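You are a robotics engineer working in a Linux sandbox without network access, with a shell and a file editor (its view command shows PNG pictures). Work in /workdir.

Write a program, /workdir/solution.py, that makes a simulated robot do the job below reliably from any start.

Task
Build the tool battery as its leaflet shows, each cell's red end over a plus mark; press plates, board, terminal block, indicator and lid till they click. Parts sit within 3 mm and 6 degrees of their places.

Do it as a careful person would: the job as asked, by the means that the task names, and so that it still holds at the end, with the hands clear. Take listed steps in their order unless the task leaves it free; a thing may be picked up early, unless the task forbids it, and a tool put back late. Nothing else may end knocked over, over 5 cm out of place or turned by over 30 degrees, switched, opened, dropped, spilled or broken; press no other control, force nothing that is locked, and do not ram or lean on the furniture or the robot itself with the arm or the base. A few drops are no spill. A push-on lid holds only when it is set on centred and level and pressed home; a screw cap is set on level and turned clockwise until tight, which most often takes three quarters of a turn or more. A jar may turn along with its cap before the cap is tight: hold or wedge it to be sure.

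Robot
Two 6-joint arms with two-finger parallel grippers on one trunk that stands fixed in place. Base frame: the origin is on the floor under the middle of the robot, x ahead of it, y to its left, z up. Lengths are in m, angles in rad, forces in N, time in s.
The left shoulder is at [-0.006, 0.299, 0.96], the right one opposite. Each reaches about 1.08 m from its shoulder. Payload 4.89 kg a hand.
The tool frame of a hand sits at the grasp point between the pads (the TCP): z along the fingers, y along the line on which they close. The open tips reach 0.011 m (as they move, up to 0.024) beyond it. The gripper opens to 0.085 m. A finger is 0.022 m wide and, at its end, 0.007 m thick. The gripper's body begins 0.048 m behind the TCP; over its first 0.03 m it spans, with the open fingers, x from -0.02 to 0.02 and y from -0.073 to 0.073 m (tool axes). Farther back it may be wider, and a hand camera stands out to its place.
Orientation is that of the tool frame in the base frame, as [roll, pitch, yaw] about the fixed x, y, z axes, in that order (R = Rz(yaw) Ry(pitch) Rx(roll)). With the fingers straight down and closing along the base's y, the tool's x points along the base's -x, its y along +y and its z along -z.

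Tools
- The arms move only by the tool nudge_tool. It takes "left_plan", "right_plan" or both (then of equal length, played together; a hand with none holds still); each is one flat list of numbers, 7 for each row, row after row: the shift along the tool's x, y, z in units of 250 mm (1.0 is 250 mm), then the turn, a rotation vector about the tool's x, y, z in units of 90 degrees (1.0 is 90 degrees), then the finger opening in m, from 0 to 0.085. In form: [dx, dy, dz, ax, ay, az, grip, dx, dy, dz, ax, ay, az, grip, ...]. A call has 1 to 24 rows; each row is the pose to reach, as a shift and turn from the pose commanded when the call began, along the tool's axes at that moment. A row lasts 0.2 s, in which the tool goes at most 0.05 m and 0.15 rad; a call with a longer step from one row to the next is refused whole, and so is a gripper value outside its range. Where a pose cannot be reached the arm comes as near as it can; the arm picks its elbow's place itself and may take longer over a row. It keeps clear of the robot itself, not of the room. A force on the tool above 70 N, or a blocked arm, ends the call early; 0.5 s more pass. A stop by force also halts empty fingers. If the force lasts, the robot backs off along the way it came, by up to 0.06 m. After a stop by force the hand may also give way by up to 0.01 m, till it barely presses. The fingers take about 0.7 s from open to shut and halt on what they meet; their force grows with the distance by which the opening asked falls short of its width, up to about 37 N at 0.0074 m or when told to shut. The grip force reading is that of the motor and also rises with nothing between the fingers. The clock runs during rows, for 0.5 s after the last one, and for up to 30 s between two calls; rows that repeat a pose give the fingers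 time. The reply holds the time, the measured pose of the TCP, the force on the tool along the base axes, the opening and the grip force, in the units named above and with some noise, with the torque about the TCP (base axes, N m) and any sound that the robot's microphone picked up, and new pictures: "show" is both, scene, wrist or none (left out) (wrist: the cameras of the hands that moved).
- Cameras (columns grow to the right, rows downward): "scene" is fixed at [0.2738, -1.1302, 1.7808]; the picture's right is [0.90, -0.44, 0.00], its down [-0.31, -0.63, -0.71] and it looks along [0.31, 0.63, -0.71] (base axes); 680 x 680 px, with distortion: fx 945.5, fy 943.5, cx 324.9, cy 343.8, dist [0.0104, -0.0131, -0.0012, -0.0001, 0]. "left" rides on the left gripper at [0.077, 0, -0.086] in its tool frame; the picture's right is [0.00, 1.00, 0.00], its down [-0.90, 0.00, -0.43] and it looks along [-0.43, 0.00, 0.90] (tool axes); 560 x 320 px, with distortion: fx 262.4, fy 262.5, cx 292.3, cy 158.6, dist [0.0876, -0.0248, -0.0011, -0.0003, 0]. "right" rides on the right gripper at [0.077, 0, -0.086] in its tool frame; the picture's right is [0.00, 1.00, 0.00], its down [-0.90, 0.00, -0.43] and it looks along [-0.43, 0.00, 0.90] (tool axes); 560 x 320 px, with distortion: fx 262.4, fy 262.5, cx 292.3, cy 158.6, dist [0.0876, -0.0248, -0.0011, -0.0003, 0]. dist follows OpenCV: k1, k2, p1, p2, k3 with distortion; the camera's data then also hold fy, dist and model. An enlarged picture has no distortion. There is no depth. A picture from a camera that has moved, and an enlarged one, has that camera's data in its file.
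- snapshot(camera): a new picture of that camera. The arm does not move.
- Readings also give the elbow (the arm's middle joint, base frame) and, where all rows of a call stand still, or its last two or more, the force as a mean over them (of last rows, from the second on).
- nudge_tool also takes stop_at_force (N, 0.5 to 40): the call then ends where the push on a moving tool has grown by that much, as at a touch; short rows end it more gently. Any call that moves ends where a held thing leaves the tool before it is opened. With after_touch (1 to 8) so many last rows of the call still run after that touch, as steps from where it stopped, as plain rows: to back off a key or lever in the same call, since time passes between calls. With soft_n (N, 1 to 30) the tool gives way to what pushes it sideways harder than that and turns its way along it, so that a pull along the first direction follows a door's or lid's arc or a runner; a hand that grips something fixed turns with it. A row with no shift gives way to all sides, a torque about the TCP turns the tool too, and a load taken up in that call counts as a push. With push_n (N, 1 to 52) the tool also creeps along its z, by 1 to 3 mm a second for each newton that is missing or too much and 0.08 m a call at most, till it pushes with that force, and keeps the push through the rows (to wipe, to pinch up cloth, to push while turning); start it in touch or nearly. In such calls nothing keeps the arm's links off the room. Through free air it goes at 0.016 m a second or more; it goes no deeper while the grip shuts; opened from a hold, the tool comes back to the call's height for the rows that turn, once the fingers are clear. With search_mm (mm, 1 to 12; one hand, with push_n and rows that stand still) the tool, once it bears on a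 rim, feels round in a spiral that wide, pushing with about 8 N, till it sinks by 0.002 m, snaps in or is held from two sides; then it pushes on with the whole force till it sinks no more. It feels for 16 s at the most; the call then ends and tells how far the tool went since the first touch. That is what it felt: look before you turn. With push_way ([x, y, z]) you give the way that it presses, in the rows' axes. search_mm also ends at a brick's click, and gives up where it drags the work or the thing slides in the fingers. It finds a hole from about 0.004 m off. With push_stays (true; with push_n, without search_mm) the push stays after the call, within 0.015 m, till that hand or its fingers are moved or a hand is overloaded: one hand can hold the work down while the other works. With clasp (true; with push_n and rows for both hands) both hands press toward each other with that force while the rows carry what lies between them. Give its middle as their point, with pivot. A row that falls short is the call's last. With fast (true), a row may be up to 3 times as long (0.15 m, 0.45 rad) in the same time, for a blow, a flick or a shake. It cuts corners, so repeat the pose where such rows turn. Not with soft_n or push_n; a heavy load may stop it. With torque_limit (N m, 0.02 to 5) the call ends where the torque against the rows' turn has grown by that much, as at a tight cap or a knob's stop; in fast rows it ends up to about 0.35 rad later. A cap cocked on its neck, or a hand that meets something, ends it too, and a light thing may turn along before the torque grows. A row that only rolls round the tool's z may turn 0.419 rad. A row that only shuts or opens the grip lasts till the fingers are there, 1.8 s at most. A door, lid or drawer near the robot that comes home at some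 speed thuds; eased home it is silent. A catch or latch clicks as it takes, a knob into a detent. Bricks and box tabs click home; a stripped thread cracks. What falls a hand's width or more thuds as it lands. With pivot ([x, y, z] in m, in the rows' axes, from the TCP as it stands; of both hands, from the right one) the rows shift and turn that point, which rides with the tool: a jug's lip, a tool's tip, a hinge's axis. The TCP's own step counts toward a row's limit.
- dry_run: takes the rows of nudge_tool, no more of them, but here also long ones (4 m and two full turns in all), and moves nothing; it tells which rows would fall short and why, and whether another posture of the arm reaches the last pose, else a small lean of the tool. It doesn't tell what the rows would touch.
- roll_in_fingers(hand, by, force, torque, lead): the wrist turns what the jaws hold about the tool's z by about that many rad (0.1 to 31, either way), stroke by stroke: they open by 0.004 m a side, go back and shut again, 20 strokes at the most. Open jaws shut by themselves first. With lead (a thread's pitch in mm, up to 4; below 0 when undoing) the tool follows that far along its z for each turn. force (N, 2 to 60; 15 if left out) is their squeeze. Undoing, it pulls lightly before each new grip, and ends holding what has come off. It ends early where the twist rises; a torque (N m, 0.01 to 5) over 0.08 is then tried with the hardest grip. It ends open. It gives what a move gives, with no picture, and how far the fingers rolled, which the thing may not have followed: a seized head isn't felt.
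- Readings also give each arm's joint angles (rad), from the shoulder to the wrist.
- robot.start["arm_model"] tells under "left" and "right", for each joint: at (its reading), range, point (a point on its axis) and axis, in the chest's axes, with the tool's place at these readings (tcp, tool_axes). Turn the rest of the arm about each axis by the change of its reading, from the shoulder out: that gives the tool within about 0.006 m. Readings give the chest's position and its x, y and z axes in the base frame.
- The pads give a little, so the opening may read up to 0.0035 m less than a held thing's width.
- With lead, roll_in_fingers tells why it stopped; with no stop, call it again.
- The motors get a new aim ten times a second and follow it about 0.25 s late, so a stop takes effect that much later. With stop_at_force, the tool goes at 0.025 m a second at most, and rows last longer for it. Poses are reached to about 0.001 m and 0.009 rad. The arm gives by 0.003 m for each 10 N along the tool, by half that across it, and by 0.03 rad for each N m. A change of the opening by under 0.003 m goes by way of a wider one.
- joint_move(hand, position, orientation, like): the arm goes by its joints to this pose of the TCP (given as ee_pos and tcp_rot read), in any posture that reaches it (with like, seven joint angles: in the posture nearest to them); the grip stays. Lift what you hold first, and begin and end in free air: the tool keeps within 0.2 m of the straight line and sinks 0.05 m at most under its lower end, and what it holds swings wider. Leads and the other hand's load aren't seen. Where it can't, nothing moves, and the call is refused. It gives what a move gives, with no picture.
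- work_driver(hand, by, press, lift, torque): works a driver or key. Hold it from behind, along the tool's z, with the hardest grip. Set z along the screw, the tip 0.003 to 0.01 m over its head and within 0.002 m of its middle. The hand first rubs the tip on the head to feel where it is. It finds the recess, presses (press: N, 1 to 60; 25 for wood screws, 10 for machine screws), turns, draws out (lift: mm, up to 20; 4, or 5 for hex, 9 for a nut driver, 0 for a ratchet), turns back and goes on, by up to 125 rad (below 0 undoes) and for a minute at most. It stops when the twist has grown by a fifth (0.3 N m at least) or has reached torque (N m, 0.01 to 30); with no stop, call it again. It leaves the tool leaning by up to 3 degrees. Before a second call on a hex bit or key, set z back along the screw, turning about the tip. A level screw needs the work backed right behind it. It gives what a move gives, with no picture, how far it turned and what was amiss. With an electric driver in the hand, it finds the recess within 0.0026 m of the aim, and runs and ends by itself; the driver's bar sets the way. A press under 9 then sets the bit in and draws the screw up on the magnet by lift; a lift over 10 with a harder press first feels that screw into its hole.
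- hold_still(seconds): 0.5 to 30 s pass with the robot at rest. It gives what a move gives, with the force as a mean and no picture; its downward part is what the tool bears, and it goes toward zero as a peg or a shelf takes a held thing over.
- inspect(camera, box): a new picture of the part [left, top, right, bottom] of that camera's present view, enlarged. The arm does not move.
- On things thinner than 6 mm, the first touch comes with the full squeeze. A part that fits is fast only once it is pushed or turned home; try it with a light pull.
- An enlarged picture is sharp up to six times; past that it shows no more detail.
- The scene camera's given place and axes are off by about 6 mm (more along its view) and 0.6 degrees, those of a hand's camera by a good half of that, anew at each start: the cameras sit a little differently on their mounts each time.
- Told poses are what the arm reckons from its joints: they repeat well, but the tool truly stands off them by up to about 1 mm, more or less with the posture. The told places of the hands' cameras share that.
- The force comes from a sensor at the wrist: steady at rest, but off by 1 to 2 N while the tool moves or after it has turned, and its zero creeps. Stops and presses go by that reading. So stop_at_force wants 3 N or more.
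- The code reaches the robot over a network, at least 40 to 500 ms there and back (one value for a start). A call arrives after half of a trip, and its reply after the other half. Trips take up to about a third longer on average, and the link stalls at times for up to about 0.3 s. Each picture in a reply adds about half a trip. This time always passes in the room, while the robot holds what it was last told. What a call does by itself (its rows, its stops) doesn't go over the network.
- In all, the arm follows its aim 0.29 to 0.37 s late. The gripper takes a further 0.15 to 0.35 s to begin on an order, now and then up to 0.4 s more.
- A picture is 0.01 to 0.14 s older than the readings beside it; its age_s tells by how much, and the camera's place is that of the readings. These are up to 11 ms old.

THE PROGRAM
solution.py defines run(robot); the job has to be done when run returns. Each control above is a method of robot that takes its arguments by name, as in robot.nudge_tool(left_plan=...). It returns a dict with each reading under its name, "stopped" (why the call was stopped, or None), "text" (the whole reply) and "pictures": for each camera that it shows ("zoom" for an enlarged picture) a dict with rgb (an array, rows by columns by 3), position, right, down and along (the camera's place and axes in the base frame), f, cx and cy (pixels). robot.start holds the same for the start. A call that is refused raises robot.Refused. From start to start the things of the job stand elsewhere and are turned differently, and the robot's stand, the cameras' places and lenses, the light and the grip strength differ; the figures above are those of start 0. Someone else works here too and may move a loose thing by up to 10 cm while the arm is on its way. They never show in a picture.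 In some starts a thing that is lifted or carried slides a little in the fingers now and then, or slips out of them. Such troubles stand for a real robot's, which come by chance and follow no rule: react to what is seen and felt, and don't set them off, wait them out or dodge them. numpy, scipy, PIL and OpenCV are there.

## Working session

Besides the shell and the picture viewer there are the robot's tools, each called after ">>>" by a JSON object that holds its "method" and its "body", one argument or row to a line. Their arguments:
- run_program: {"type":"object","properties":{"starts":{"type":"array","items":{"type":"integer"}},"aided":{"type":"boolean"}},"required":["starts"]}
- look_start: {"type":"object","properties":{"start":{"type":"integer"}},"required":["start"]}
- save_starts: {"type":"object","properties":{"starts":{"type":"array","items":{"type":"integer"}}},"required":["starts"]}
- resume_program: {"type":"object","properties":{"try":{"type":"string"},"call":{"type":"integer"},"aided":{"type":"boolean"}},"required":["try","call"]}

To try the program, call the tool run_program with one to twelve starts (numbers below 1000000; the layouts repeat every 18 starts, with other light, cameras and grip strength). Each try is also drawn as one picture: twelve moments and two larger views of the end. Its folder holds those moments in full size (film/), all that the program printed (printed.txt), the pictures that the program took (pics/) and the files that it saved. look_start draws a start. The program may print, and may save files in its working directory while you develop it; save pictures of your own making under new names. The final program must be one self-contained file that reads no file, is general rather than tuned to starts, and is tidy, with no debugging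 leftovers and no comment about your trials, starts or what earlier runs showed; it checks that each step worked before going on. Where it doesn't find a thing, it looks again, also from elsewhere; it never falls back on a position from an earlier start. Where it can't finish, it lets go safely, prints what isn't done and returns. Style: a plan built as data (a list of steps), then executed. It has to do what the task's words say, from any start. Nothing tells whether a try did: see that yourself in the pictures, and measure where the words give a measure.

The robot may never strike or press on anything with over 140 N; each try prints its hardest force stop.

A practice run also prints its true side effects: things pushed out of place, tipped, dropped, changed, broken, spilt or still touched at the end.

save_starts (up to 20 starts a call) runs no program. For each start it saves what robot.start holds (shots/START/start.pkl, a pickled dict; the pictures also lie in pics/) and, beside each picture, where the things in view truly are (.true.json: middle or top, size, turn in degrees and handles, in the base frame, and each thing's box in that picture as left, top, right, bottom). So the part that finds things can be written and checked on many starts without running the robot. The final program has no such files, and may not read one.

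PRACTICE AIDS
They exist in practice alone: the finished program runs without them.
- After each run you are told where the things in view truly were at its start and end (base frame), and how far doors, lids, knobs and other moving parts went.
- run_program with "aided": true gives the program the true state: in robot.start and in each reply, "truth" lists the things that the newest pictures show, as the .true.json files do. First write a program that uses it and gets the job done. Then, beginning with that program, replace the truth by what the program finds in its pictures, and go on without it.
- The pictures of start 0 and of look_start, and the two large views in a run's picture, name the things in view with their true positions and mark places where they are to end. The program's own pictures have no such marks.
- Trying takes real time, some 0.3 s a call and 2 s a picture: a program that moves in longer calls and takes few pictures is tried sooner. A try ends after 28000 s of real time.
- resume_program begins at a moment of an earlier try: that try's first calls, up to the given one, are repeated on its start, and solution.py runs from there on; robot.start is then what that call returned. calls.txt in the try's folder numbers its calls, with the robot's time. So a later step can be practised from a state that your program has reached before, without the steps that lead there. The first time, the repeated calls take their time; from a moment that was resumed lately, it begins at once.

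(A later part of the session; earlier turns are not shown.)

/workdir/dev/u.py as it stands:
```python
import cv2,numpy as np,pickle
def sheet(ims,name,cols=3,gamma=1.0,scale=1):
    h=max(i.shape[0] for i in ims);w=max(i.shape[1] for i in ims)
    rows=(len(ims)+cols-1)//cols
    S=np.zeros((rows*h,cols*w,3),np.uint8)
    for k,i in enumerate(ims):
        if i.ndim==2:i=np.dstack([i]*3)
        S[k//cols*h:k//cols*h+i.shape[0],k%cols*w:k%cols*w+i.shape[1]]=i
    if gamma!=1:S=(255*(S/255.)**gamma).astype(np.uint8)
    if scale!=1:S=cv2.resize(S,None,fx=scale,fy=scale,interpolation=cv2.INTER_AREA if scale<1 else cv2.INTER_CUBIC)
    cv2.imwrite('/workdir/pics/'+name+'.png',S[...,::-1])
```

>>> {"method": "run_program", "body": {
  "starts": [54,55,57,58,59,60,61,62,63,64,65,66]
}}

```text
start 54: the program ran to its end; ended at 850 s after 376 calls; force stops 0; side effects: none; picture: runs/017_start54/film.png
truly, at the start (base frame, m): black pack shell middle [0.785, -0.179, 0.751], turned -92.0 degrees; teal cell middle [0.669, 0.066, 0.755], turned -97.0 degrees; teal cell middle [0.664, 0.03, 0.755], turned -97.0 degrees; teal cell middle [0.66, -0.006, 0.755], turned -97.0 degrees; teal cell middle [0.656, -0.042, 0.755], turned -97.0 degrees; teal cell middle [0.651, -0.077, 0.755], turned -97.0 degrees; teal cell middle [0.666, -0.422, 0.755], turned -99.0 degrees; teal cell middle [0.66, -0.457, 0.755], turned -99.0 degrees; teal cell middle [0.654, -0.493, 0.755], turned -99.0 degrees; teal cell middle [0.649, -0.528, 0.755], turned -99.0 degrees; teal cell middle [0.643, -0.564, 0.755], turned -99.0 degrees; ribbed cell spacer middle [1.035, 0.062, 0.748], turned -164.0 degrees; black cell cover middle [0.786, -0.502, 0.749], turned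 -179.0 degrees; orange release catch middle [0.877, -0.19, 0.752], turned -125.0 degrees; red contact plate middle [0.826, -0.009, 0.765], turned -117.0 degrees; blue contact plate middle [0.862, -0.027, 0.765], turned -117.0 degrees
truly, at the end (base frame, m): black pack shell middle [0.785, -0.179, 0.751], turned -92.0 degrees; teal cell middle [0.669, 0.066, 0.755], turned -97.0 degrees; teal cell middle [0.664, 0.03, 0.755], turned -97.0 degrees; teal cell middle [0.784, -0.201, 0.753], turned 88.0 degrees; teal cell middle [0.786, -0.156, 0.753], turned 88.0 degrees; teal cell middle [0.788, -0.135, 0.753], turned -92.0 degrees; teal cell middle [0.785, -0.179, 0.753], turned -92.0 degrees; teal cell middle [0.784, -0.222, 0.753], turned -93.0 degrees; teal cell middle [0.654, -0.493, 0.755], turned -99.0 degrees; teal cell middle [0.649, -0.528, 0.755], turned -99.0 degrees; teal cell middle [0.643, -0.564, 0.755], turned -99.0 degrees; ribbed cell spacer middle [1.104, 0.018, 0.748], turned -159.0 degrees; black cell cover middle [0.786, -0.502, 0.749], turned -179.0 degrees; orange release catch middle [0.877, -0.19, 0.752], turned -125.0 degrees; red contact plate middle [0.75, -0.177, 0.764], turned -93.0 degrees; blue contact plate middle [0.821, -0.18, 0.764], turned -92.0 degrees
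spacer: the right arm fell short
spacer: neither hand can get at the spacer
spacer: neither hand can get at the spacer
spacer: neither hand can get at the spacer
spacer: neither hand can get at the spacer
spacer: neither hand can get at the spacer
spacer: neither hand can get at the spacer
spacer: neither hand can get at the spacer
spacer: neither hand can get at the spacer
spacer: neither hand can get at the spacer
spacer: neither hand can get at the spacer
spacer: neither hand can get at the spacer
spacer: neither hand can get at the spacer
spacer: neither hand can get at the spacer
Not done: spacer, upper cell 1, upper cell 2, upper cell 3, upper cell 4, upper cell 5, cover, board, catch, indicator, terminal block, lid
real 1182 cpu 125

start 55: the program ran to its end; ended at 1799 s after 689 calls; force stops 0; side effects: none; picture: runs/017_start55/film.png
truly, at the start (base frame, m): black pack shell middle [0.836, -0.327, 0.751], turned -71.0 degrees; teal cell middle [0.68, 0.061, 0.755], turned -96.0 degrees; teal cell middle [0.677, 0.025, 0.755], turned -96.0 degrees; teal cell middle [0.673, -0.011, 0.755], turned -96.0 degrees; teal cell middle [0.669, -0.047, 0.755], turned -96.0 degrees; teal cell middle [0.666, -0.083, 0.755], turned -96.0 degrees; teal cell middle [0.64, -0.418, 0.755], turned -77.0 degrees; teal cell middle [0.648, -0.453, 0.755], turned -77.0 degrees; teal cell middle [0.656, -0.488, 0.755], turned -77.0 degrees; teal cell middle [0.664, -0.524, 0.755], turned -77.0 degrees; teal cell middle [0.672, -0.559, 0.755], turned -77.0 degrees; ribbed cell spacer middle [0.808, 0.144, 0.748], turned 175.0 degrees; black cell cover middle [0.802, -0.48, 0.749], turned -94.0 degrees; orange release catch middle [0.93, -0.255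, 0.752], turned -47.0 degrees; red contact plate middle [0.791, -0.028, 0.765], turned -115.0 degrees; blue contact plate middle [0.827, -0.045, 0.765], turned -115.0 degrees
truly, at the end (base frame, m): black pack shell middle [0.836, -0.327, 0.751], turned -71.0 degrees; teal cell middle [0.85, -0.367, 0.774], turned -71.0 degrees; teal cell middle [0.843, -0.347, 0.774], turned 109.0 degrees; teal cell middle [0.835, -0.326, 0.774], turned -71.0 degrees; teal cell middle [0.828, -0.305, 0.774], turned 109.0 degrees; teal cell middle [0.822, -0.284, 0.774], turned -71.0 degrees; teal cell middle [0.821, -0.285, 0.753], turned -71.0 degrees; ribbed cell spacer middle [0.836, -0.326, 0.765], turned 109.0 degrees; black cell cover middle [0.836, -0.325, 0.787], turned -71.0 degrees; orange release catch middle [0.851, -0.367, 0.799], turned -71.0 degrees; red contact plate middle [0.803, -0.339, 0.764], turned -71.0 degrees; blue contact plate middle [0.87, -0.315, 0.764], turned -71.0 degrees; blue balance board middle [0.834, -0.318, 0.794], turned -71.0 degrees; green terminal block middle [0.841, -0.339, 0.802], turned 109.0 degrees; white charge indicator middle [0.825, -0.294, 0.799], turned 109.0 degrees; grey pack lid middle [0.672, -0.381, 0.77], turned -76.0 degrees
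lower cell 3: the held thing left the tool
upper cell 1: the held thing left the tool
lid: the lid does not go in
lid: the held thing left the tool
lid: no lid is in sight
lid: what looked like the lid is something else
lid: no lid is in sight
lid: no lid is in sight
lid: no lid is in sight
lid: no lid is in sight
lid: no lid is in sight
lid: no lid is in sight
lid: no lid is in sight
lid: no lid is in sight
lid: no lid is in sight
lid: no lid is in sight
Not done: lid
real 2700 cpu 359

start 57: the program ran to its end; ended at 748 s after 429 calls; force stops 0; side effects: none; picture: runs/017_start57/film.png
truly, at the start (base frame, m): black pack shell middle [0.872, -0.302, 0.751], turned -175.0 degrees; teal cell middle [0.646, 0.096, 0.755], turned -84.0 degrees; teal cell middle [0.65, 0.06, 0.755], turned -84.0 degrees; teal cell middle [0.654, 0.024, 0.755], turned -84.0 degrees; teal cell middle [0.658, -0.011, 0.755], turned -84.0 degrees; teal cell middle [0.661, -0.047, 0.755], turned -84.0 degrees; teal cell middle [0.666, -0.406, 0.755], turned -101.0 degrees; teal cell middle [0.659, -0.441, 0.755], turned -101.0 degrees; teal cell middle [0.653, -0.476, 0.755], turned -101.0 degrees; teal cell middle [0.646, -0.512, 0.755], turned -101.0 degrees; teal cell middle [0.639, -0.547, 0.755], turned -101.0 degrees; ribbed cell spacer middle [0.783, -0.13, 0.748], turned -44.0 degrees; black cell cover middle [0.889, -0.498, 0.749], turned 9.0 degrees; orange release catch middle [0.703, -0.261, 0.752], turned -148.0 degrees; red contact plate middle [0.758, 0.041, 0.765], turned -74.0 degrees; blue contact plate middle [0.797, 0.052, 0.765], turned -74.0 degrees
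truly, at the end (base frame, m): black pack shell middle [0.871, -0.301, 0.751], turned -175.0 degrees; teal cell middle [0.828, -0.305, 0.774], turned -175.0 degrees; teal cell middle [0.85, -0.303, 0.774], turned 5.0 degrees; teal cell middle [0.872, -0.301, 0.774], turned -175.0 degrees; teal cell middle [0.894, -0.3, 0.774], turned 5.0 degrees; teal cell middle [0.828, -0.305, 0.753], turned -175.0 degrees; teal cell middle [0.916, -0.297, 0.753], turned -175.0 degrees; teal cell middle [0.894, -0.299, 0.753], turned 5.0 degrees; teal cell middle [0.872, -0.301, 0.753], turned -175.0 degrees; teal cell middle [0.85, -0.304, 0.753], turned 5.0 degrees; teal cell middle [0.916, -0.297, 0.774], turned -175.0 degrees; ribbed cell spacer middle [0.872, -0.301, 0.765], turned -175.0 degrees; black cell cover middle [0.872, -0.302, 0.787], turned -175.0 degrees; orange release catch middle [0.827, -0.306, 0.799], turned -175.0 degrees; red contact plate middle [0.868, -0.266, 0.764], turned -175.0 degrees; blue contact plate middle [0.875, -0.336, 0.764], turned -175.0 degrees
board: the fingers did not get the board
The battery is built.
real 1147 cpu 65

start 58: the program ran to its end; ended at 1312 s after 575 calls; force stops 0; side effects: none; picture: runs/017_start58/film.png
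truly, at the start (base frame, m): black pack shell middle [0.891, -0.284, 0.751], turned -2.0 degrees; teal cell middle [0.695, -0.041, 0.755], turned -90.0 degrees; teal cell middle [0.695, -0.077, 0.755], turned -90.0 degrees; teal cell middle [0.695, -0.113, 0.755], turned -90.0 degrees; teal cell middle [0.695, -0.149, 0.755], turned -90.0 degrees; teal cell middle [0.695, -0.185, 0.755], turned -90.0 degrees; teal cell middle [0.693, -0.392, 0.755], turned -85.0 degrees; teal cell middle [0.696, -0.428, 0.755], turned -85.0 degrees; teal cell middle [0.7, -0.464, 0.755], turned -85.0 degrees; teal cell middle [0.703, -0.5, 0.755], turned -85.0 degrees; teal cell middle [0.706, -0.535, 0.755], turned -85.0 degrees; ribbed cell spacer middle [0.934, -0.013, 0.748], turned -87.0 degrees; black cell cover middle [0.854, -0.42, 0.749], turned -79.0 degrees; orange release catch middle [0.881, -0.191, 0.752], turned 71.0 degrees; red contact plate middle [0.795, -0.014, 0.765], turned -110.0 degrees; blue contact plate middle [0.833, -0.028, 0.765], turned -110.0 degrees
truly, at the end (base frame, m): black pack shell middle [0.893, -0.284, 0.751], turned -2.0 degrees; teal cell middle [0.938, -0.286, 0.774], turned -2.0 degrees; teal cell middle [0.872, -0.283, 0.774], turned 178.0 degrees; teal cell middle [0.937, -0.286, 0.753], turned -2.0 degrees; teal cell middle [0.893, -0.284, 0.753], turned -2.0 degrees; teal cell middle [0.849, -0.283, 0.753], turned -2.0 degrees; teal cell middle [0.871, -0.283, 0.753], turned 178.0 degrees; teal cell middle [0.915, -0.285, 0.753], turned 178.0 degrees; teal cell middle [0.85, -0.282, 0.774], turned -2.0 degrees; teal cell middle [0.894, -0.284, 0.774], turned -2.0 degrees; ribbed cell spacer middle [0.893, -0.284, 0.765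], turned -2.0 degrees; black cell cover middle [0.894, -0.284, 0.787], turned -3.0 degrees; orange release catch middle [0.938, -0.286, 0.799], turned 177.0 degrees; red contact plate middle [0.891, -0.319, 0.764], turned -2.0 degrees; blue contact plate middle [0.894, -0.249, 0.764], turned -2.0 degrees; blue balance board middle [0.887, -0.284, 0.794], turned -3.0 degrees
upper cell 3: the upper cell 3 is not in its seat
upper cell 3: the upper cell 3 is not in its seat
upper cell 3: something is in the way at the cell
upper cell 3: the upper cell 3 is not in its seat
upper cell 3: something is in the way at the cell
indicator: neither hand can get at the indicator
indicator: the held thing left the tool
The battery is built.
real 2021 cpu 301

start 59: the program ran to its end; ended at 957 s after 430 calls; force stops 0; side effects: none; picture: runs/017_start59/film.png
truly, at the start (base frame, m): black pack shell middle [0.84, -0.275, 0.751], turned -122.0 degrees; teal cell middle [0.702, 0.033, 0.755], turned -91.0 degrees; teal cell middle [0.701, -0.003, 0.755], turned -91.0 degrees; teal cell middle [0.701, -0.039, 0.755], turned -91.0 degrees; teal cell middle [0.701, -0.075, 0.755], turned -91.0 degrees; teal cell middle [0.7, -0.111, 0.755], turned -91.0 degrees; teal cell middle [0.735, -0.434, 0.755], turned -97.0 degrees; teal cell middle [0.731, -0.47, 0.755], turned -97.0 degrees; teal cell middle [0.727, -0.506, 0.755], turned -97.0 degrees; teal cell middle [0.722, -0.542, 0.755], turned -97.0 degrees; teal cell middle [0.718, -0.577, 0.755], turned -97.0 degrees; ribbed cell spacer middle [0.961, 0.092, 0.748], turned -136.0 degrees; black cell cover middle [0.83, -0.52, 0.749], turned -90.0 degrees; orange release catch middle [0.707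, -0.319, 0.752], turned -137.0 degrees; red contact plate middle [0.821, -0.051, 0.765], turned -80.0 degrees; blue contact plate middle [0.86, -0.044, 0.765], turned -80.0 degrees
truly, at the end (base frame, m): black pack shell middle [0.84, -0.275, 0.751], turned -122.0 degrees; teal cell middle [0.818, -0.312, 0.774], turned -122.0 degrees; teal cell middle [0.84, -0.275, 0.774], turned -122.0 degrees; teal cell middle [0.863, -0.237, 0.774], turned -122.0 degrees; teal cell middle [0.829, -0.295, 0.753], turned 58.0 degrees; teal cell middle [0.851, -0.256, 0.753], turned 59.0 degrees; ribbed cell spacer middle [0.84, -0.275, 0.765], turned -122.0 degrees; black cell cover middle [0.841, -0.276, 0.787], turned -122.0 degrees; orange release catch middle [0.818, -0.314, 0.799], turned -122.0 degrees; red contact plate middle [0.81, -0.257, 0.764], turned -122.0 degrees; blue contact plate middle [0.87, -0.294, 0.764], turned -122.0 degrees; blue balance board middle [0.844, -0.27, 0.794], turned -122.0 degrees; green terminal block middle [0.833, -0.288, 0.802], turned -122.0 degrees; white charge indicator middle [0.858, -0.248, 0.799], turned -122.0 degrees; grey pack lid middle [0.84, -0.275, 0.79], turned -122.0 degrees
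catch: the fingers did not get the catch
The battery is built.
real 1457 cpu 101

start 60: the program ran to its end; ended at 750 s after 409 calls; force stops 0; side effects: none; picture: runs/017_start60/film.png
truly, at the start (base frame, m): black pack shell middle [0.866, -0.278, 0.751], turned -97.0 degrees; teal cell middle [0.713, 0.009, 0.755], turned -93.0 degrees; teal cell middle [0.711, -0.027, 0.755], turned -93.0 degrees; teal cell middle [0.71, -0.063, 0.755], turned -93.0 degrees; teal cell middle [0.708, -0.099, 0.755], turned -93.0 degrees; teal cell middle [0.706, -0.135, 0.755], turned -93.0 degrees; teal cell middle [0.729, -0.4, 0.755], turned -105.0 degrees; teal cell middle [0.72, -0.434, 0.755], turned -105.0 degrees; teal cell middle [0.71, -0.469, 0.755], turned -105.0 degrees; teal cell middle [0.701, -0.504, 0.755], turned -105.0 degrees; teal cell middle [0.691, -0.539, 0.755], turned -105.0 degrees; ribbed cell spacer middle [0.925, 0.02, 0.748], turned 17.0 degrees; black cell cover middle [0.873, -0.436, 0.749], turned 101.0 degrees; orange release catch middle [0.964, -0.375, 0.752], turned -5.0 degrees; red contact plate middle [0.86, -0.143, 0.765], turned -62.0 degrees; blue contact plate middle [0.896, -0.124, 0.765], turned -62.0 degrees
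truly, at the end (base frame, m): black pack shell middle [0.867, -0.277, 0.751], turned -97.0 degrees; teal cell middle [0.862, -0.32, 0.774], turned -97.0 degrees; teal cell middle [0.865, -0.298, 0.774], turned 83.0 degrees; teal cell middle [0.87, -0.254, 0.774], turned 83.0 degrees; teal cell middle [0.865, -0.298, 0.753], turned 83.0 degrees; teal cell middle [0.87, -0.255, 0.753], turned 83.0 degrees; ribbed cell spacer middle [0.867, -0.276, 0.765], turned -97.0 degrees; black cell cover middle [0.868, -0.276, 0.787], turned -97.0 degrees; orange release catch middle [0.862, -0.321, 0.799], turned 84.0 degrees; red contact plate middle [0.832, -0.272, 0.764], turned -97.0 degrees; blue contact plate middle [0.902, -0.281, 0.764], turned -97.0 degrees; blue balance board middle [0.868, -0.269, 0.794], turned -97.0 degrees; green terminal block middle [0.866, -0.291, 0.802], turned -96.0 degrees; white charge indicator middle [0.872, -0.244, 0.799], turned -96.0 degrees; grey pack lid middle [0.867, -0.277, 0.79], turned -97.0 degrees; cell rest middle [0.71, -0.469, 0.745], turned -105.0 degrees
The battery is built.
real 1127 cpu 55

start 61: the program ran to its end; ended at 974 s after 454 calls; force stops 0; side effects: none; picture: runs/017_start61/film.png
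truly, at the start (base frame, m): black pack shell middle [0.768, -0.198, 0.751], turned -93.0 degrees; teal cell middle [0.675, 0.085, 0.755], turned -88.0 degrees; teal cell middle [0.676, 0.049, 0.755], turned -88.0 degrees; teal cell middle [0.678, 0.013, 0.755], turned -88.0 degrees; teal cell middle [0.679, -0.023, 0.755], turned -88.0 degrees; teal cell middle [0.68, -0.059, 0.755], turned -88.0 degrees; teal cell middle [0.661, -0.412, 0.755], turned -84.0 degrees; teal cell middle [0.665, -0.448, 0.755], turned -84.0 degrees; teal cell middle [0.668, -0.484, 0.755], turned -84.0 degrees; teal cell middle [0.672, -0.519, 0.755], turned -84.0 degrees; teal cell middle [0.676, -0.555, 0.755], turned -84.0 degrees; ribbed cell spacer middle [0.912, -0.074, 0.748], turned 76.0 degrees; black cell cover middle [0.845, -0.49, 0.749], turned -60.0 degrees; orange release catch middle [0.615, -0.131, 0.752], turned 143.0 degrees; red contact plate middle [0.757, -0.025, 0.765], turned -89.0 degrees; blue contact plate middle [0.797, -0.024, 0.765], turned -89.0 degrees
truly, at the end (base frame, m): black pack shell middle [0.769, -0.198, 0.751], turned -92.0 degrees; teal cell middle [0.77, -0.174, 0.774], turned 88.0 degrees; teal cell middle [0.767, -0.242, 0.753], turned -92.0 degrees; teal cell middle [0.769, -0.197, 0.753], turned -92.0 degrees; teal cell middle [0.769, -0.175, 0.753], turned 88.0 degrees; teal cell middle [0.771, -0.153, 0.753], turned -92.0 degrees; teal cell middle [0.768, -0.219, 0.753], turned 88.0 degrees; teal cell middle [0.771, -0.152, 0.774], turned -92.0 degrees; teal cell middle [0.769, -0.197, 0.774], turned -92.0 degrees; ribbed cell spacer middle [0.769, -0.197, 0.765], turned 88.0 degrees; black cell cover middle [0.769, -0.197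, 0.787], turned -92.0 degrees; orange release catch middle [0.767, -0.241, 0.799], turned 88.0 degrees; red contact plate middle [0.734, -0.196, 0.764], turned -92.0 degrees; blue contact plate middle [0.804, -0.199, 0.764], turned -92.0 degrees; blue balance board middle [0.77, -0.19, 0.794], turned -92.0 degrees; green terminal block middle [0.769, -0.212, 0.802], turned -92.0 degrees
indicator: the fingers did not get the indicator
The battery is built.
real 1450 cpu 96

start 62: the program ran to its end; ended at 1230 s after 570 calls; force stops 0; side effects: none; picture: runs/017_start62/film.png
truly, at the start (base frame, m): black pack shell middle [0.763, -0.214, 0.751], turned 52.0 degrees; teal cell middle [0.669, 0.037, 0.755], turned -90.0 degrees; teal cell middle [0.669, 0.001, 0.755], turned -90.0 degrees; teal cell middle [0.669, -0.035, 0.755], turned -90.0 degrees; teal cell middle [0.669, -0.071, 0.755], turned -90.0 degrees; teal cell middle [0.669, -0.107, 0.755], turned -90.0 degrees; teal cell middle [0.646, -0.393, 0.755], turned -83.0 degrees; teal cell middle [0.65, -0.429, 0.755], turned -83.0 degrees; teal cell middle [0.655, -0.464, 0.755], turned -83.0 degrees; teal cell middle [0.659, -0.5, 0.755], turned -83.0 degrees; teal cell middle [0.663, -0.536, 0.755], turned -83.0 degrees; ribbed cell spacer middle [0.927, 0.071, 0.748], turned 12.0 degrees; black cell cover middle [0.771, -0.539, 0.749], turned -78.0 degrees; orange release catch middle [0.772, -0.361, 0.752], turned -90.0 degrees; red contact plate middle [0.749, 0.055, 0.765], turned -96.0 degrees; blue contact plate middle [0.789, 0.051, 0.765], turned -96.0 degrees
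truly, at the end (base frame, m): black pack shell middle [0.763, -0.214, 0.751], turned 51.0 degrees; teal cell middle [0.749, -0.231, 0.774], turned -129.0 degrees; teal cell middle [0.791, -0.18, 0.753], turned 51.0 degrees; teal cell middle [0.763, -0.213, 0.753], turned 51.0 degrees; teal cell middle [0.75, -0.23, 0.753], turned -129.0 degrees; teal cell middle [0.735, -0.247, 0.753], turned 51.0 degrees; teal cell middle [0.777, -0.196, 0.753], turned -129.0 degrees; ribbed cell spacer middle [0.763, -0.213, 0.765], turned 51.0 degrees; black cell cover middle [0.763, -0.214, 0.787], turned 51.0 degrees; orange release catch middle [0.791, -0.178, 0.799], turned -129.0 degrees; red contact plate middle [0.791, -0.236, 0.764], turned 51.0 degrees; blue contact plate middle [0.736, -0.191, 0.764], turned 51.0 degrees; blue balance board middle [0.758, -0.219, 0.794], turned 51.0 degrees; green terminal block middle [0.772, -0.202, 0.802], turned 52.0 degrees; white charge indicator middle [0.742, -0.24, 0.799], turned -129.0 degrees; grey pack lid middle [0.763, -0.214, 0.79], turned 52.0 degrees
red plate: the red plate does not go in
blue plate: the blue plate has not clicked
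lid: what looked like the lid is something else
The battery is built.
real 2082 cpu 177

start 63: the program ran to its end; ended at 944 s after 475 calls; force stops 0; side effects: none; picture: runs/017_start63/film.png
truly, at the start (base frame, m): black pack shell middle [0.81, -0.321, 0.751], turned -28.0 degrees; teal cell middle [0.645, -0.014, 0.755], turned -93.0 degrees; teal cell middle [0.643, -0.05, 0.755], turned -93.0 degrees; teal cell middle [0.641, -0.086, 0.755], turned -93.0 degrees; teal cell middle [0.639, -0.122, 0.755], turned -93.0 degrees; teal cell middle [0.637, -0.158, 0.755], turned -93.0 degrees; teal cell middle [0.665, -0.433, 0.755], turned -90.0 degrees; teal cell middle [0.665, -0.469, 0.755], turned -90.0 degrees; teal cell middle [0.665, -0.505, 0.755], turned -90.0 degrees; teal cell middle [0.665, -0.541, 0.755], turned -90.0 degrees; teal cell middle [0.665, -0.577, 0.755], turned -90.0 degrees; ribbed cell spacer middle [1.043, -0.018, 0.748], turned 28.0 degrees; black cell cover middle [0.771, -0.468, 0.749], turned -84.0 degrees; orange release catch middle [0.914, -0.323, 0.752], turned 69.0 degrees; red contact plate middle [0.731, -0.036, 0.765], turned -94.0 degrees; blue contact plate middle [0.771, -0.039, 0.765], turned -94.0 degrees
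truly, at the end (base frame, m): black pack shell middle [0.728, -0.34, 0.751], turned -24.0 degrees; teal cell middle [0.768, -0.359, 0.774], turned -24.0 degrees; teal cell middle [0.748, -0.349, 0.774], turned 156.0 degrees; teal cell middle [0.728, -0.34, 0.774], turned -24.0 degrees; teal cell middle [0.688, -0.323, 0.774], turned -25.0 degrees; teal cell middle [0.748, -0.349, 0.753], turned 156.0 degrees; ribbed cell spacer middle [0.728, -0.34, 0.765], turned 156.0 degrees; black cell cover middle [0.728, -0.34, 0.787], turned -25.0 degrees; orange release catch middle [0.769, -0.359, 0.799], turned 156.0 degrees; red contact plate middle [0.713, -0.372, 0.764], turned -24.0 degrees; blue contact plate middle [0.742, -0.308, 0.764], turned -24.0 degrees; blue balance board middle [0.722, -0.338, 0.794], turned -25.0 degrees; green terminal block middle [0.742, -0.347, 0.802], turned 156.0 degrees; white charge indicator middle [0.698, -0.327, 0.799], turned -24.0 degrees; grey pack lid middle [0.728, -0.34, 0.79], turned -25.0 degrees; cell rest middle [0.665, -0.505, 0.745], turned -90.0 degrees
survey: the pictures of the shell do not agree
indicator: no indicator is in sight
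The battery is built.
real 1523 cpu 125

start 64: the program ran to its end; ended at 694 s after 392 calls; force stops 0; side effects: none; picture: runs/017_start64/film.png
truly, at the start (base frame, m): black pack shell middle [0.888, -0.272, 0.751], turned 174.0 degrees; teal cell middle [0.698, 0.013, 0.755], turned -93.0 degrees; teal cell middle [0.696, -0.023, 0.755], turned -93.0 degrees; teal cell middle [0.694, -0.059, 0.755], turned -93.0 degrees; teal cell middle [0.692, -0.095, 0.755], turned -93.0 degrees; teal cell middle [0.691, -0.131, 0.755], turned -93.0 degrees; teal cell middle [0.707, -0.42, 0.755], turned -89.0 degrees; teal cell middle [0.707, -0.456, 0.755], turned -89.0 degrees; teal cell middle [0.708, -0.492, 0.755], turned -89.0 degrees; teal cell middle [0.708, -0.528, 0.755], turned -89.0 degrees; teal cell middle [0.709, -0.564, 0.755], turned -89.0 degrees; ribbed cell spacer middle [0.968, -0.073, 0.748], turned -85.0 degrees; black cell cover middle [0.842, -0.613, 0.749], turned 139.0 degrees; orange release catch middle [0.664, -0.258, 0.752], turned -167.0 degrees; red contact plate middle [0.81, -0.071, 0.765], turned -100.0 degrees; blue contact plate middle [0.85, -0.077, 0.765], turned -100.0 degrees
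truly, at the end (base frame, m): black pack shell middle [0.888, -0.272, 0.751], turned 174.0 degrees; teal cell middle [0.867, -0.27, 0.774], turned -6.0 degrees; teal cell middle [0.889, -0.271, 0.774], turned 174.0 degrees; teal cell middle [0.933, -0.277, 0.774], turned 174.0 degrees; teal cell middle [0.867, -0.27, 0.753], turned -6.0 degrees; teal cell middle [0.911, -0.275, 0.753], turned -6.0 degrees; teal cell middle [0.933, -0.277, 0.753], turned 174.0 degrees; teal cell middle [0.889, -0.272, 0.753], turned 174.0 degrees; ribbed cell spacer middle [0.889, -0.272, 0.765], turned -6.0 degrees; black cell cover middle [0.889, -0.271, 0.787], turned 174.0 degrees; orange release catch middle [0.844, -0.267, 0.799], turned -6.0 degrees; red contact plate middle [0.892, -0.237, 0.764], turned 174.0 degrees; blue contact plate middle [0.885, -0.307, 0.764], turned 174.0 degrees; blue balance board middle [0.895, -0.272, 0.794], turned 174.0 degrees; green terminal block middle [0.874, -0.27, 0.802], turned 174.0 degrees; white charge indicator middle [0.921, -0.275, 0.799], turned 174.0 degrees
The battery is built.
real 1100 cpu 50

start 65: the program ran to its end; ended at 900 s after 466 calls; force stops 0; side effects: none; picture: runs/017_start65/film.png
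truly, at the start (base frame, m): black pack shell middle [0.858, -0.352, 0.751], turned 108.0 degrees; teal cell middle [0.655, 0.002, 0.755], turned -82.0 degrees; teal cell middle [0.661, -0.033, 0.755], turned -82.0 degrees; teal cell middle [0.666, -0.069, 0.755], turned -82.0 degrees; teal cell middle [0.671, -0.104, 0.755], turned -82.0 degrees; teal cell middle [0.677, -0.14, 0.755], turned -82.0 degrees; teal cell middle [0.668, -0.457, 0.755], turned -88.0 degrees; teal cell middle [0.669, -0.493, 0.755], turned -88.0 degrees; teal cell middle [0.67, -0.529, 0.755], turned -88.0 degrees; teal cell middle [0.671, -0.565, 0.755], turned -88.0 degrees; teal cell middle [0.673, -0.601, 0.755], turned -88.0 degrees; ribbed cell spacer middle [0.928, -0.036, 0.748], turned 149.0 degrees; black cell cover middle [0.808, -0.577, 0.749], turned 102.0 degrees; orange release catch middle [0.754, -0.449, 0.752], turned 14.0 degrees; red contact plate middle [0.769, -0.085, 0.765], turned -103.0 degrees; blue contact plate middle [0.808, -0.094, 0.765], turned -103.0 degrees
truly, at the end (base frame, m): black pack shell middle [0.841, -0.264, 0.751], turned 104.0 degrees; teal cell middle [0.841, -0.265, 0.774], turned 104.0 degrees; teal cell middle [0.852, -0.308, 0.774], turned 104.0 degrees; teal cell middle [0.835, -0.243, 0.753], turned -76.0 degrees; teal cell middle [0.846, -0.286, 0.753], turned -76.0 degrees; teal cell middle [0.852, -0.307, 0.753], turned 104.0 degrees; teal cell middle [0.842, -0.264, 0.753], turned 104.0 degrees; ribbed cell spacer middle [0.841, -0.265, 0.765], turned 104.0 degrees; black cell cover middle [0.841, -0.264, 0.787], turned 104.0 degrees; orange release catch middle [0.83, -0.221, 0.799], turned 105.0 degrees; red contact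 plate middle [0.875, -0.256, 0.764], turned 104.0 degrees; blue contact plate middle [0.807, -0.273, 0.764], turned 104.0 degrees; blue balance board middle [0.843, -0.271, 0.794], turned 104.0 degrees; green terminal block middle [0.838, -0.25, 0.802], turned 104.0 degrees; white charge indicator middle [0.849, -0.297, 0.799], turned -76.0 degrees; grey pack lid middle [0.841, -0.264, 0.79], turned 104.0 degrees
survey: the pictures of the shell do not agree
blue plate: the held thing left the tool
The battery is built.
real 1464 cpu 103

start 66: the program ran to its end; ended at 683 s after 406 calls; force stops 0; side effects: none; picture: runs/017_start66/film.png
truly, at the start (base frame, m): black pack shell middle [0.862, -0.194, 0.751], turned 85.0 degrees; teal cell middle [0.644, 0.077, 0.755], turned -92.0 degrees; teal cell middle [0.643, 0.041, 0.755], turned -92.0 degrees; teal cell middle [0.641, 0.006, 0.755], turned -92.0 degrees; teal cell middle [0.64, -0.03, 0.755], turned -92.0 degrees; teal cell middle [0.638, -0.066, 0.755], turned -92.0 degrees; teal cell middle [0.694, -0.304, 0.755], turned -74.0 degrees; teal cell middle [0.704, -0.338, 0.755], turned -74.0 degrees; teal cell middle [0.714, -0.373, 0.755], turned -74.0 degrees; teal cell middle [0.724, -0.407, 0.755], turned -74.0 degrees; teal cell middle [0.734, -0.442, 0.755], turned -74.0 degrees; ribbed cell spacer middle [0.949, 0.06, 0.748], turned -29.0 degrees; black cell cover middle [0.734, -0.608, 0.749], turned -1.0 degrees; orange release catch middle [0.902, -0.07, 0.752], turned 71.0 degrees; red contact plate middle [0.749, -0.042, 0.765], turned -71.0 degrees; blue contact plate middle [0.787, -0.03, 0.765], turned -71.0 degrees
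truly, at the end (base frame, m): black pack shell middle [0.862, -0.194, 0.751], turned 85.0 degrees; teal cell middle [0.865, -0.15, 0.774], turned 85.0 degrees; teal cell middle [0.864, -0.172, 0.774], turned -95.0 degrees; teal cell middle [0.862, -0.194, 0.774], turned 85.0 degrees; teal cell middle [0.858, -0.238, 0.774], turned 85.0 degrees; teal cell middle [0.866, -0.15, 0.753], turned 85.0 degrees; teal cell middle [0.859, -0.239, 0.753], turned 85.0 degrees; teal cell middle [0.86, -0.216, 0.753], turned -95.0 degrees; teal cell middle [0.862, -0.194, 0.753], turned 85.0 degrees; ribbed cell spacer middle [0.862, -0.194, 0.765], turned -95.0 degrees; black cell cover middle [0.862, -0.195, 0.787], turned 85.0 degrees; orange release catch middle [0.866, -0.15, 0.799], turned 85.0 degrees; red contact plate middle [0.897, -0.197, 0.764], turned 85.0 degrees; blue contact plate middle [0.827, -0.191, 0.764], turned 85.0 degrees; blue balance board middle [0.861, -0.202, 0.794], turned 85.0 degrees; green terminal block middle [0.863, -0.18, 0.802], turned 85.0 degrees
The battery is built.
real 1027 cpu 50
```

```bash
cd /workdir; grep -n -A14 '== spacer' runs/017_start54/log.txt | cut -c1-230; echo; grep -n -A60 '== lid' runs/017_start55/log.txt | cut -c1-200; grep -n ' off' runs/017_start55/log.txt | tail -7
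```

```text
103:== spacer 312.40 call174
104- bring right <1035.3 61.7 740.0|0 0 16.0> <-52.4 0 20.9|0 144.0 0> <889.0 -271.0 740.0|0 0 30.0>
105- see spacer .80 <.8 -.4 0|0 0 -.1> v62
106-TROUBLE spacer the right arm fell short call180
107-find spacer .72 <1125.2 26.5 740.0|0 0 20.5> .72 <1125.4 26.4 739.8|-.6 -.2 20.2>
108-hunt v63
109-hunt v64
110-hunt v65
111-settle spacer .64 <1104.5 18.7 740.0|0 0 20.6> .66 <1103.9 18.4 741.1|-.3 -.2 20.6> .59 <1124.5 26.2 741.1|-.3 -.2 20.5>
112-exam v66
113-exam v67
114-exam v68
115-TROUBLE spacer neither hand can get at the spacer call194
116-find spacer .64 <1145.6 34.4 740.0|0 0 20.6> .64 <1145.6 34.2 740.3|-.3 -.2 20.4>
117-hunt v69

262:== lid 968.50 call424
263- hold <1.0 0 65.5|180.0 0 0>
264- see lid .53 <-.9 .1 0|0 0 -.2> v154
265- gap 49.90 [-.2 .4 0] <.3 -.2 0|.4 -.2 -.1>
266- got .40 <-.8 -.1 0|0 0 .1> <.3 .1 .5|-.1 .8 -.3> v155
267- hand .52 gain .01 <.2 -.1 .1|0 -.4 .3> v156
268- see pack .55 <-.3 .5 0|0 0 .1> v157
269- hand .51 gain .01 <.1 -.2 -.1|0 -.2 .2> v158
270- in True .00 <0 .4 24.1|.2 0 0> [-.2 .1 1.3] 0
271- hand .51 gain .01 <.1 -.2 -.1|0 -.2 .2> v159
272- in True .00 <1.4 .2 23.9|.2 0 0> [-.2 -.2 .9] 0
273- hand .51 gain .01 <.1 -.2 0|-.1 -.1 .3> v160
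274- in True .00 <-1.1 .6 24.0|.2 .2 -.2> [.1 0 1] 0
275- hand .50 gain .01 <.1 -.2 0|-.1 -.1 .2> v161
276- in True .00 <-.7 1.9 23.8|.2 .3 .3> [0 -.1 .8] 0
277- hand .50 gain .01 <.1 -.2 -.1|-.1 -.2 .2> v162
278- in True .00 <-.3 -.8 23.9|.2 .3 0> [-.2 0 1.3] 0
279- hand .52 gain .01 <0 -.2 0|0 -.1 .2> v163
280- in True .00 <.9 .7 24.2|0 .1 -.2> [-.2 .4 1.3] 0
281- hand .51 gain .01 <.1 -.2 0|0 -.1 .2> v164
282- in True .00 <-1.6 -.7 24.0|0 .1 .1> [-.6 .1 .4] 0
283- hand .50 gain .01 <0 -.2 -.1|0 -.2 .2> v165
284- in True .00 <1.2 -1.1 23.9|.1 .2 -.1> [-.4 -.5 1.6] 0
285- hand .50 gain .01 <.1 -.2 -.1|0 -.1 .2> v166
286- in True .00 <-1.9 1.3 24.0|.1 .3 -.1> [-.1 .2 1.3] 0
287- hand .51 gain .01 <0 -.2 0|0 -.1 .2> v167
288- in True .00 <1.8 .8 23.7|.2 .3 -.1> [0 -.3 1.6] 0
289- hand .50 gain .01 <0 -.2 -.1|0 -.2 .2> v168
290- in True .00 <-2.3 .4 23.8|0 .1 .3> [.3 -.3 -.1] 0
291-TROUBLE lid the lid does not go in call479
292- recover <836.1 -324.2 855.7|-147.2 103.5 .2> 49.90 
293- down <.1 .2 0|.1 -.1 -.1> [.1 .1 .8]
294-find lid .74 <953.1 -500.9 740.1|0 0 -3.5> .74 <952.9 -500.8 739.6|.2 .3 -3.5>
295-hunt v169
296-hunt v170
297-hunt v171
298-settle lid .74 <953.4 -501.1 740.1|0 0 -3.5> .75 <953.4 -501.1 740.5|0 0 -3.5> .75 <953.4 -501.1 740.5|0 0 -3.5>
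299-exam v172
300-exam v173
301-exam v174
302- hold <1.0 0 65.5|0 180.0 0>
303- see lid .74 <-.3 .1 0|0 0 0> v175
304- gap 49.90 [.1 .3 3.9] <.4 .6 -.7|.1 -.2 0>
305- got .63 <.6 0 0|0 0 .1> <-.2 0 -.1|0 .3 -.1> v176
306- hand .70 gain .00 <-.4 0 .3|-.2 .1 .1> v177
307- see pack .56 <1.1 .2 0|0 0 -.3> v178
308-TROUBLE lid the held thing left the tool call509
309- recover <801.2 -337.6 894.9|103.7 147.1 -.2> 4.70 stopped in row 5 (right hand): the held thing left the tool; the commanded pose is now the measured one
310-find lid .37 <690.1 -372.1 750.1|0 0 104.2> .39 <688.1 -374.1 749.1|.5 3.9 105.0>
311-hunt v179
312-hunt v180
313-hunt v181
314-find lid .42 <670.3 -385.5 749.1|-5.5 6.9 101.1> .31 <681.4 -388.2 750.1|0 0 96.9>
315-TROUBLE lid no lid is in sight call530
316-find lid .47 <673.4 -376.1 750.1|0 0 104.3> .49 <668.5 -381.0 749.0|-1.5 6.2 104.2>
317-settle lid .46 <669.9 -381.7 756.0|4.9 7.2 104.1> .45 <669.9 -381.7 756.0|4.8 7.1 104.1> .38 <674.5 -380.9 750.1|0 0 104.5>
318-exam v182
319-exam v183
320-exam v184
321-TROUBLE lid what looked like the lid is something else call551
322-find lid .41 <681.6 -380.0 756.3|-5.4 0 103.9> .32 <820.8 -298.3 740.1|0 0 -69.5>
190: off .16 .00 .02
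202: off .12 .00 .14
213: off .25 .00 .05
225: off 1.27 .00 .15
237: off .69 .00 .49
249: off 1.22 .00 1.11
261: off 1.57 .00 .49
```

View /workdir/runs/017_start55/film.png

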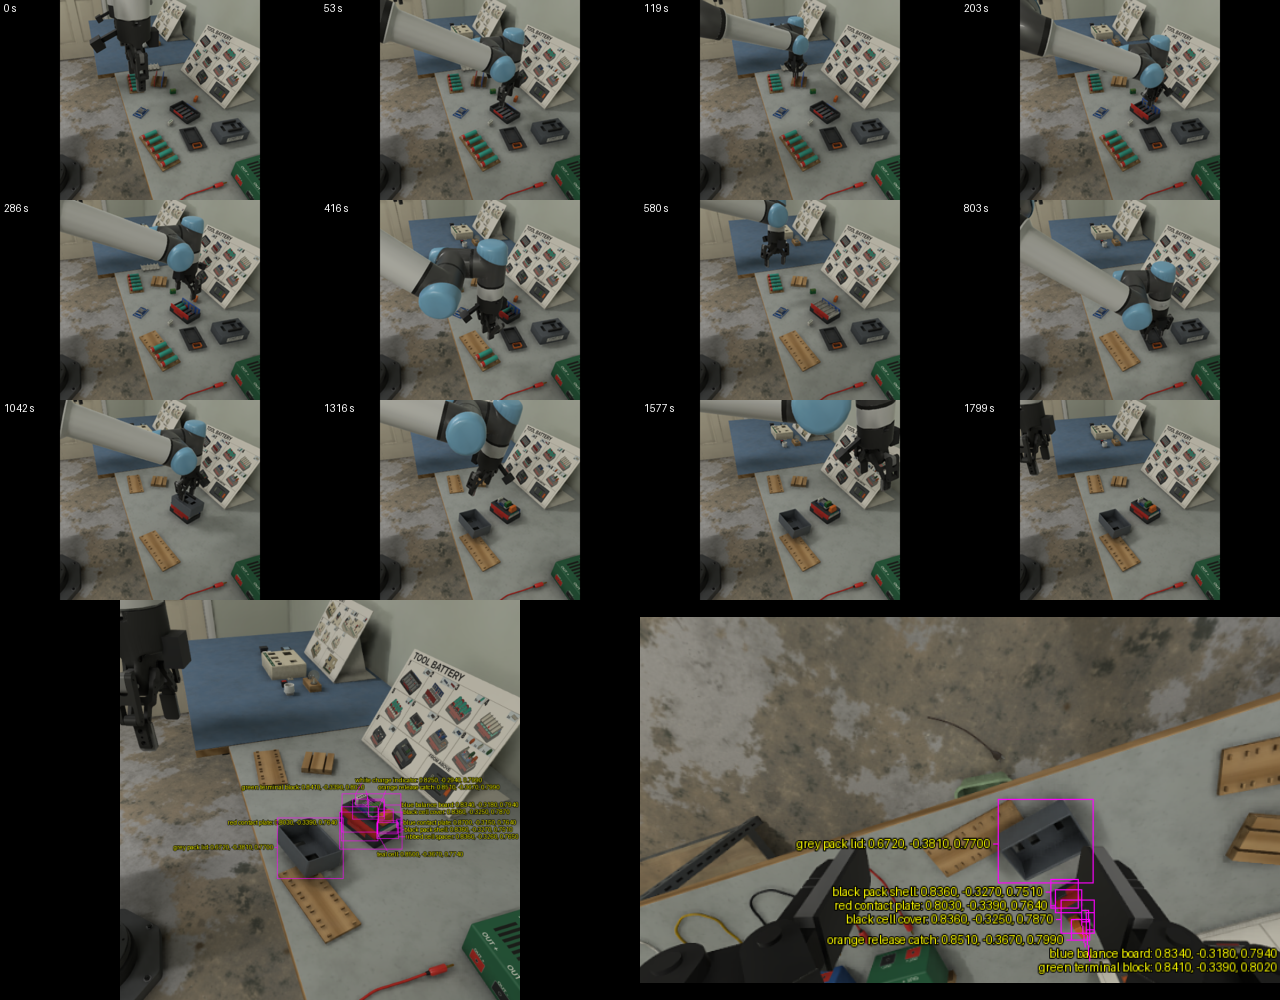

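```bash
cd /workdir/dev; cat sv.py; cat lib.py; python3 sv.py 017_start55 154,175,157,182 0.8 && cp pics/sv.png pics/a.png; python3 sv.py 017_start54 62,63,64,66,67,68 0.7 && cp pics/sv.png pics/b.png
```

```text
from lib import *
run=sys.argv[1];ns=[int(a) for a in sys.argv[2].split(',')];s=float(sys.argv[3]) if len(sys.argv)>3 else 1
sheet([big(*loadv(run,n),s=s,fingers='f' in sys.argv[4:]) for n in ns],'sv',2 if s>1 else 3)
import glob,pickle,time,sys
exec(''.join(open(f).read() for f in sorted(glob.glob('/workdir/src/p*.py'))))
from u import sheet
def overlay(view,items,screens=(),g=.8):
    im=(255*(view.rgb/255.)**g).astype(np.uint8)
    for k,(sh,T) in enumerate(items):
        P=visible_outline(sh,T,view,screens)[0]
        if len(P):
            for u,v in np.round(view.project(apply(T,P))).astype(int): im[v,u]=[(255,255,0),(255,0,255),(0,255,255)][k%3]
    return im
def load5(s):
    V,tr=pickle.load(open(f'/workdir/runs/005_start{s}/views.pkl','rb'));cam=Camera()
    S=[View(v['pic'],cam,v['T'],.085) for v in V if v['name']=='survey'];C=[View(v['pic'],cam,v['T'],.085) for v in V if v['name']=='shell']
    cam.balance(S);return cam,S,C,tr
def xyyaw(T): return f"({T[0,3]*1e3:.1f},{T[1,3]*1e3:.1f},{(T[2,3]-.74)*1e3:.1f},{np.arctan2(T[1,0],T[0,0])/DEG:.1f})"
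SH={s.name:s for s in (SHELL,CELL,SPACER,COVER,BOARD,LID,RED_PLATE,BLUE_PLATE,LEAFLET,STAND,RACK,CATCH,INDICATOR,TERMINAL)}
def loadv(run,n):
    d,png,err,bc,items=pickle.load(open(glob.glob(f'/workdir/runs/{run}*/v{n}.pkl')[0],'rb'))
    cam=Camera();cam.error=err;cam.bench_colour=bc
    v=View.__new__(View);v.__dict__.update(d);v.camera=cam;v.rgb=cv2.imdecode(png,1);v.maps={}
    v.soft=cv2.GaussianBlur(np.sqrt(v.rgb.astype(np.float32)+5),(0,0),.8)
    return v,[(SH[s] if isinstance(s,str) else Pack([(SH[m],P) for m,P in s]),T) for s,T in items]
def big(view,items,screens=(),g=.8,s=2,fingers=False):
    im=cv2.resize((255*(view.rgb/255.)**g).astype(np.uint8),None,fx=s,fy=s,interpolation=cv2.INTER_CUBIC)
    def dot(px,c):
        for u,v in np.round((px+.5)*s-.5).astype(int):
            if 0<=u<im.shape[1] and 0<=v<im.shape[0]: im[v,u]=c
    for k,(sh,T) in enumerate(items):
        P=visible_outline(sh,T,view,screens)[0]
        if len(P): dot(view.project(apply(T,P)),[(255,255,0),(255,0,255),(0,255,255)][k%3])
    if fingers:
        for b in view.fingers:
            c=view.project(apply(view.tool,np.array(list(product(*b)))))
            for i in range(8):
                for j in (1,2,4):
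                    if not i&j: cv2.line(im,tuple(np.round(c[i]*s).astype(int)),tuple(np.round(c[i|j]*s).astype(int)),(0,255,0),1)
    return im

def note(*a,**k):
    if VERBOSE: print(*[('%.2f'%v if isinstance(v,(float,np.floating)) else xyyaw(v) if isinstance(v,np.ndarray) and v.shape==(4,4) else v) for v in a],end='; ')
VERBOSE=True
def views_of(run,ns):
    L=[loadv(run,n) for n in ns]
    return [v for v,_ in L],L[0][1]cp: cannot stat 'pics/sv.png': No such file or directory
cp: cannot stat 'pics/sv.png': No such file or directory
```

```bash
cd /workdir/dev; cat u.py | head -30; ls /workdir/pics | head
```

```text
import cv2,numpy as np,pickle
def sheet(ims,name,cols=3,gamma=1.0,scale=1):
    h=max(i.shape[0] for i in ims);w=max(i.shape[1] for i in ims)
    rows=(len(ims)+cols-1)//cols
    S=np.zeros((rows*h,cols*w,3),np.uint8)
    for k,i in enumerate(ims):
        if i.ndim==2:i=np.dstack([i]*3)
        S[k//cols*h:k//cols*h+i.shape[0],k%cols*w:k%cols*w+i.shape[1]]=i
    if gamma!=1:S=(255*(S/255.)**gamma).astype(np.uint8)
    if scale!=1:S=cv2.resize(S,None,fx=scale,fy=scale,interpolation=cv2.INTER_AREA if scale<1 else cv2.INTER_CUBIC)
    cv2.imwrite('/workdir/pics/'+name+'.png',S[...,::-1])
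a.png
b.png
m0.png
m1.png
m2.png
sv.png
sv1.png
```

```bash
cd /workdir/dev; python3 sv.py 017_start55 154,175,182 0.8 && cp ../pics/sv.png ../pics/a.png; python3 sv.py 017_start54 62,63,64,66,67,68 0.7 && cp ../pics/sv.png ../pics/b.png; echo ok
```

```text
ok
```

View /workdir/pics/a.png

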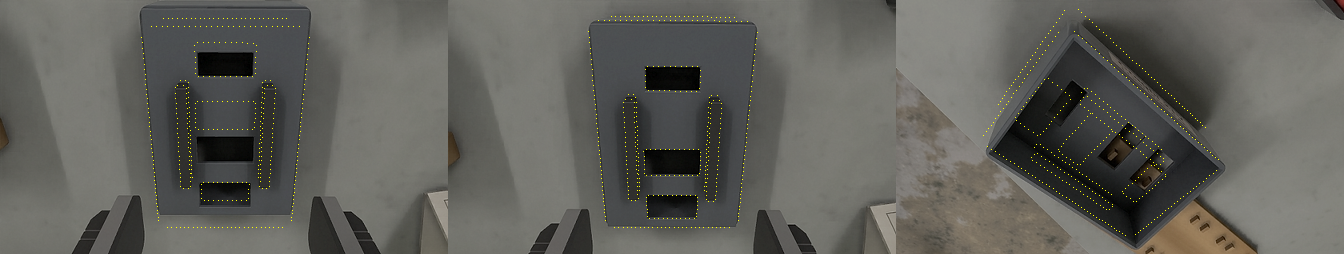

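View /workdir/pics/b.png

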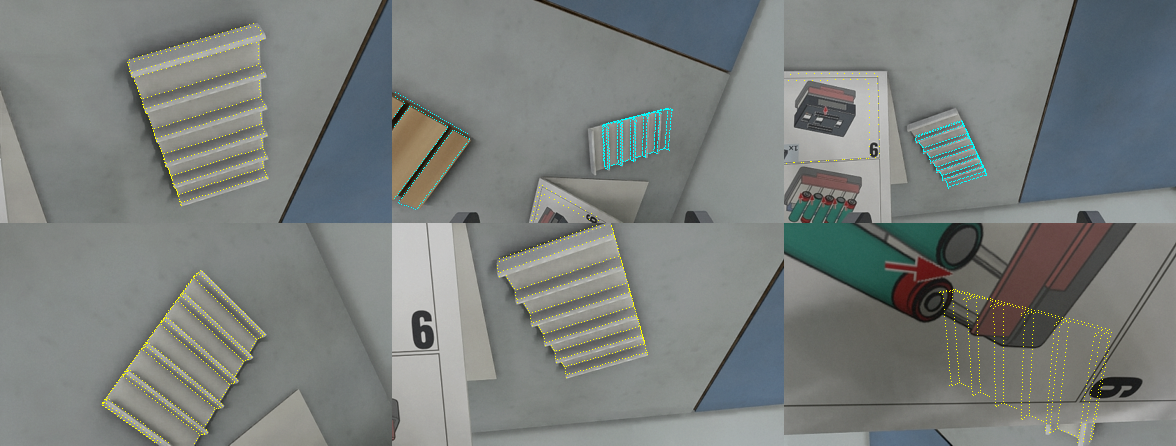

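```bash
cd /workdir; sed -n 174,183p runs/017_start54/calls.txt | cut -c1-330; grep -n -B1 -A48 '== upper cell 3' runs/017_start58/log.txt | grep -v -E 'hunt|exam' | cut -c1-170
```

```text
174 312.5 s inspect
175 315.9 s nudge_tool
176 315.9 s inspect
177 318.5 s nudge_tool
178 320.0 s nudge_tool
179 321.8 s nudge_tool
180 324.5 s nudge_tool
181 325.8 s nudge_tool
182 330.0 s nudge_tool
183 330.1 s inspect
138- off 1.90 .00 .09
139:== upper cell 3 420.90 call226
140- hold <0 0 17.7|180.0 0 0>
141- see cell .87 <0 .6 0|0 0 .1> v83
142- gap 18.00 [.3 .2 -.1] <-.3 -.2 .4|0 -.1 -.1>
143- got .63 <-.6 .1 0|0 0 .1> <0 0 -.2|0 -.4 0> v84
144- hand .67 gain -.00 <0 0 .1|0 0 .1> v85
145- see pack .58 <0 .6 0|0 0 -.1> v86
146- hand .68 gain .00 <0 0 .1|0 .1 .2> v87
147- in False 15.00 <-.1 .1 14.7|0 .2 .2> [-.3 -.6 0] 0
148- see pack .67 <.2 -.4 0|0 0 .1> v88
149- see cell .82 <.3 -2.6 0|0 0 .3> v89
150- off 2.82 .00 .19
151-TROUBLE upper cell 3 the upper cell 3 is not in its seat call244
152-find cell .73 <891.8 -284.4 772.7|0 0 -93.8> .73 <891.6 -284.2 774.5|1.2 1.1 -93.0>
156-settle cell .76 <891.4 -284.3 774.4|-.6 -.6 -91.8> .76 <891.4 -284.3 774.5|-.5 -.5 -91.8> .69 <890.9 -284.5 772.7|0 0 -92.1>
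160- press <-.4 0 -.3|-.1 0 .1> [-.2 -.5 .6] 0
161- see pack .70 <.1 -.2 0|0 0 0> v96
162- see cell .78 <.3 -2.6 0|0 0 .1> v97
163- off 2.75 .00 .12
164-TROUBLE upper cell 3 the upper cell 3 is not in its seat call267
165-find cell .73 <891.5 -284.2 772.7|0 0 -92.3> .73 <891.6 -284.2 774.3|.9 .9 -92.5>
169-settle cell .76 <891.3 -284.2 774.2|-.7 -.7 -91.7> .76 <891.1 -284.2 773.8|-.6 -.6 -91.8> .71 <890.9 -283.6 772.7|0 0 -92.0>
173- bring right <891.3 -284.2 774.2|-.7 -.7 -91.7> <0 0 14.6|127.3 -127.3 0> <961.0 -379.0 748.7|0 0 0>
174- see cell .80 <-.1 .3 0|0 0 -.7> v104
175-TROUBLE upper cell 3 something is in the way at the cell call287
176-find cell .73 <891.4 -284.3 772.7|0 0 -92.5> .74 <891.3 -284.4 774.0|.8 .8 -92.5>
180-settle cell .76 <891.5 -284.4 774.8|-.4 -.4 -91.9> .76 <891.5 -284.4 774.8|-.4 -.4 -91.9> .65 <891.5 -284.7 772.7|0 0 -94.1>
184- press <-.3 -.2 -.2|.3 -.1 -.2> [-.4 .2 .9] 0
185- see pack .70 <0 -.1 0|0 0 0> v111
186- see cell .78 <.1 -2.8 0|0 0 -.2> v112
187- off 2.78 .00 .14
```

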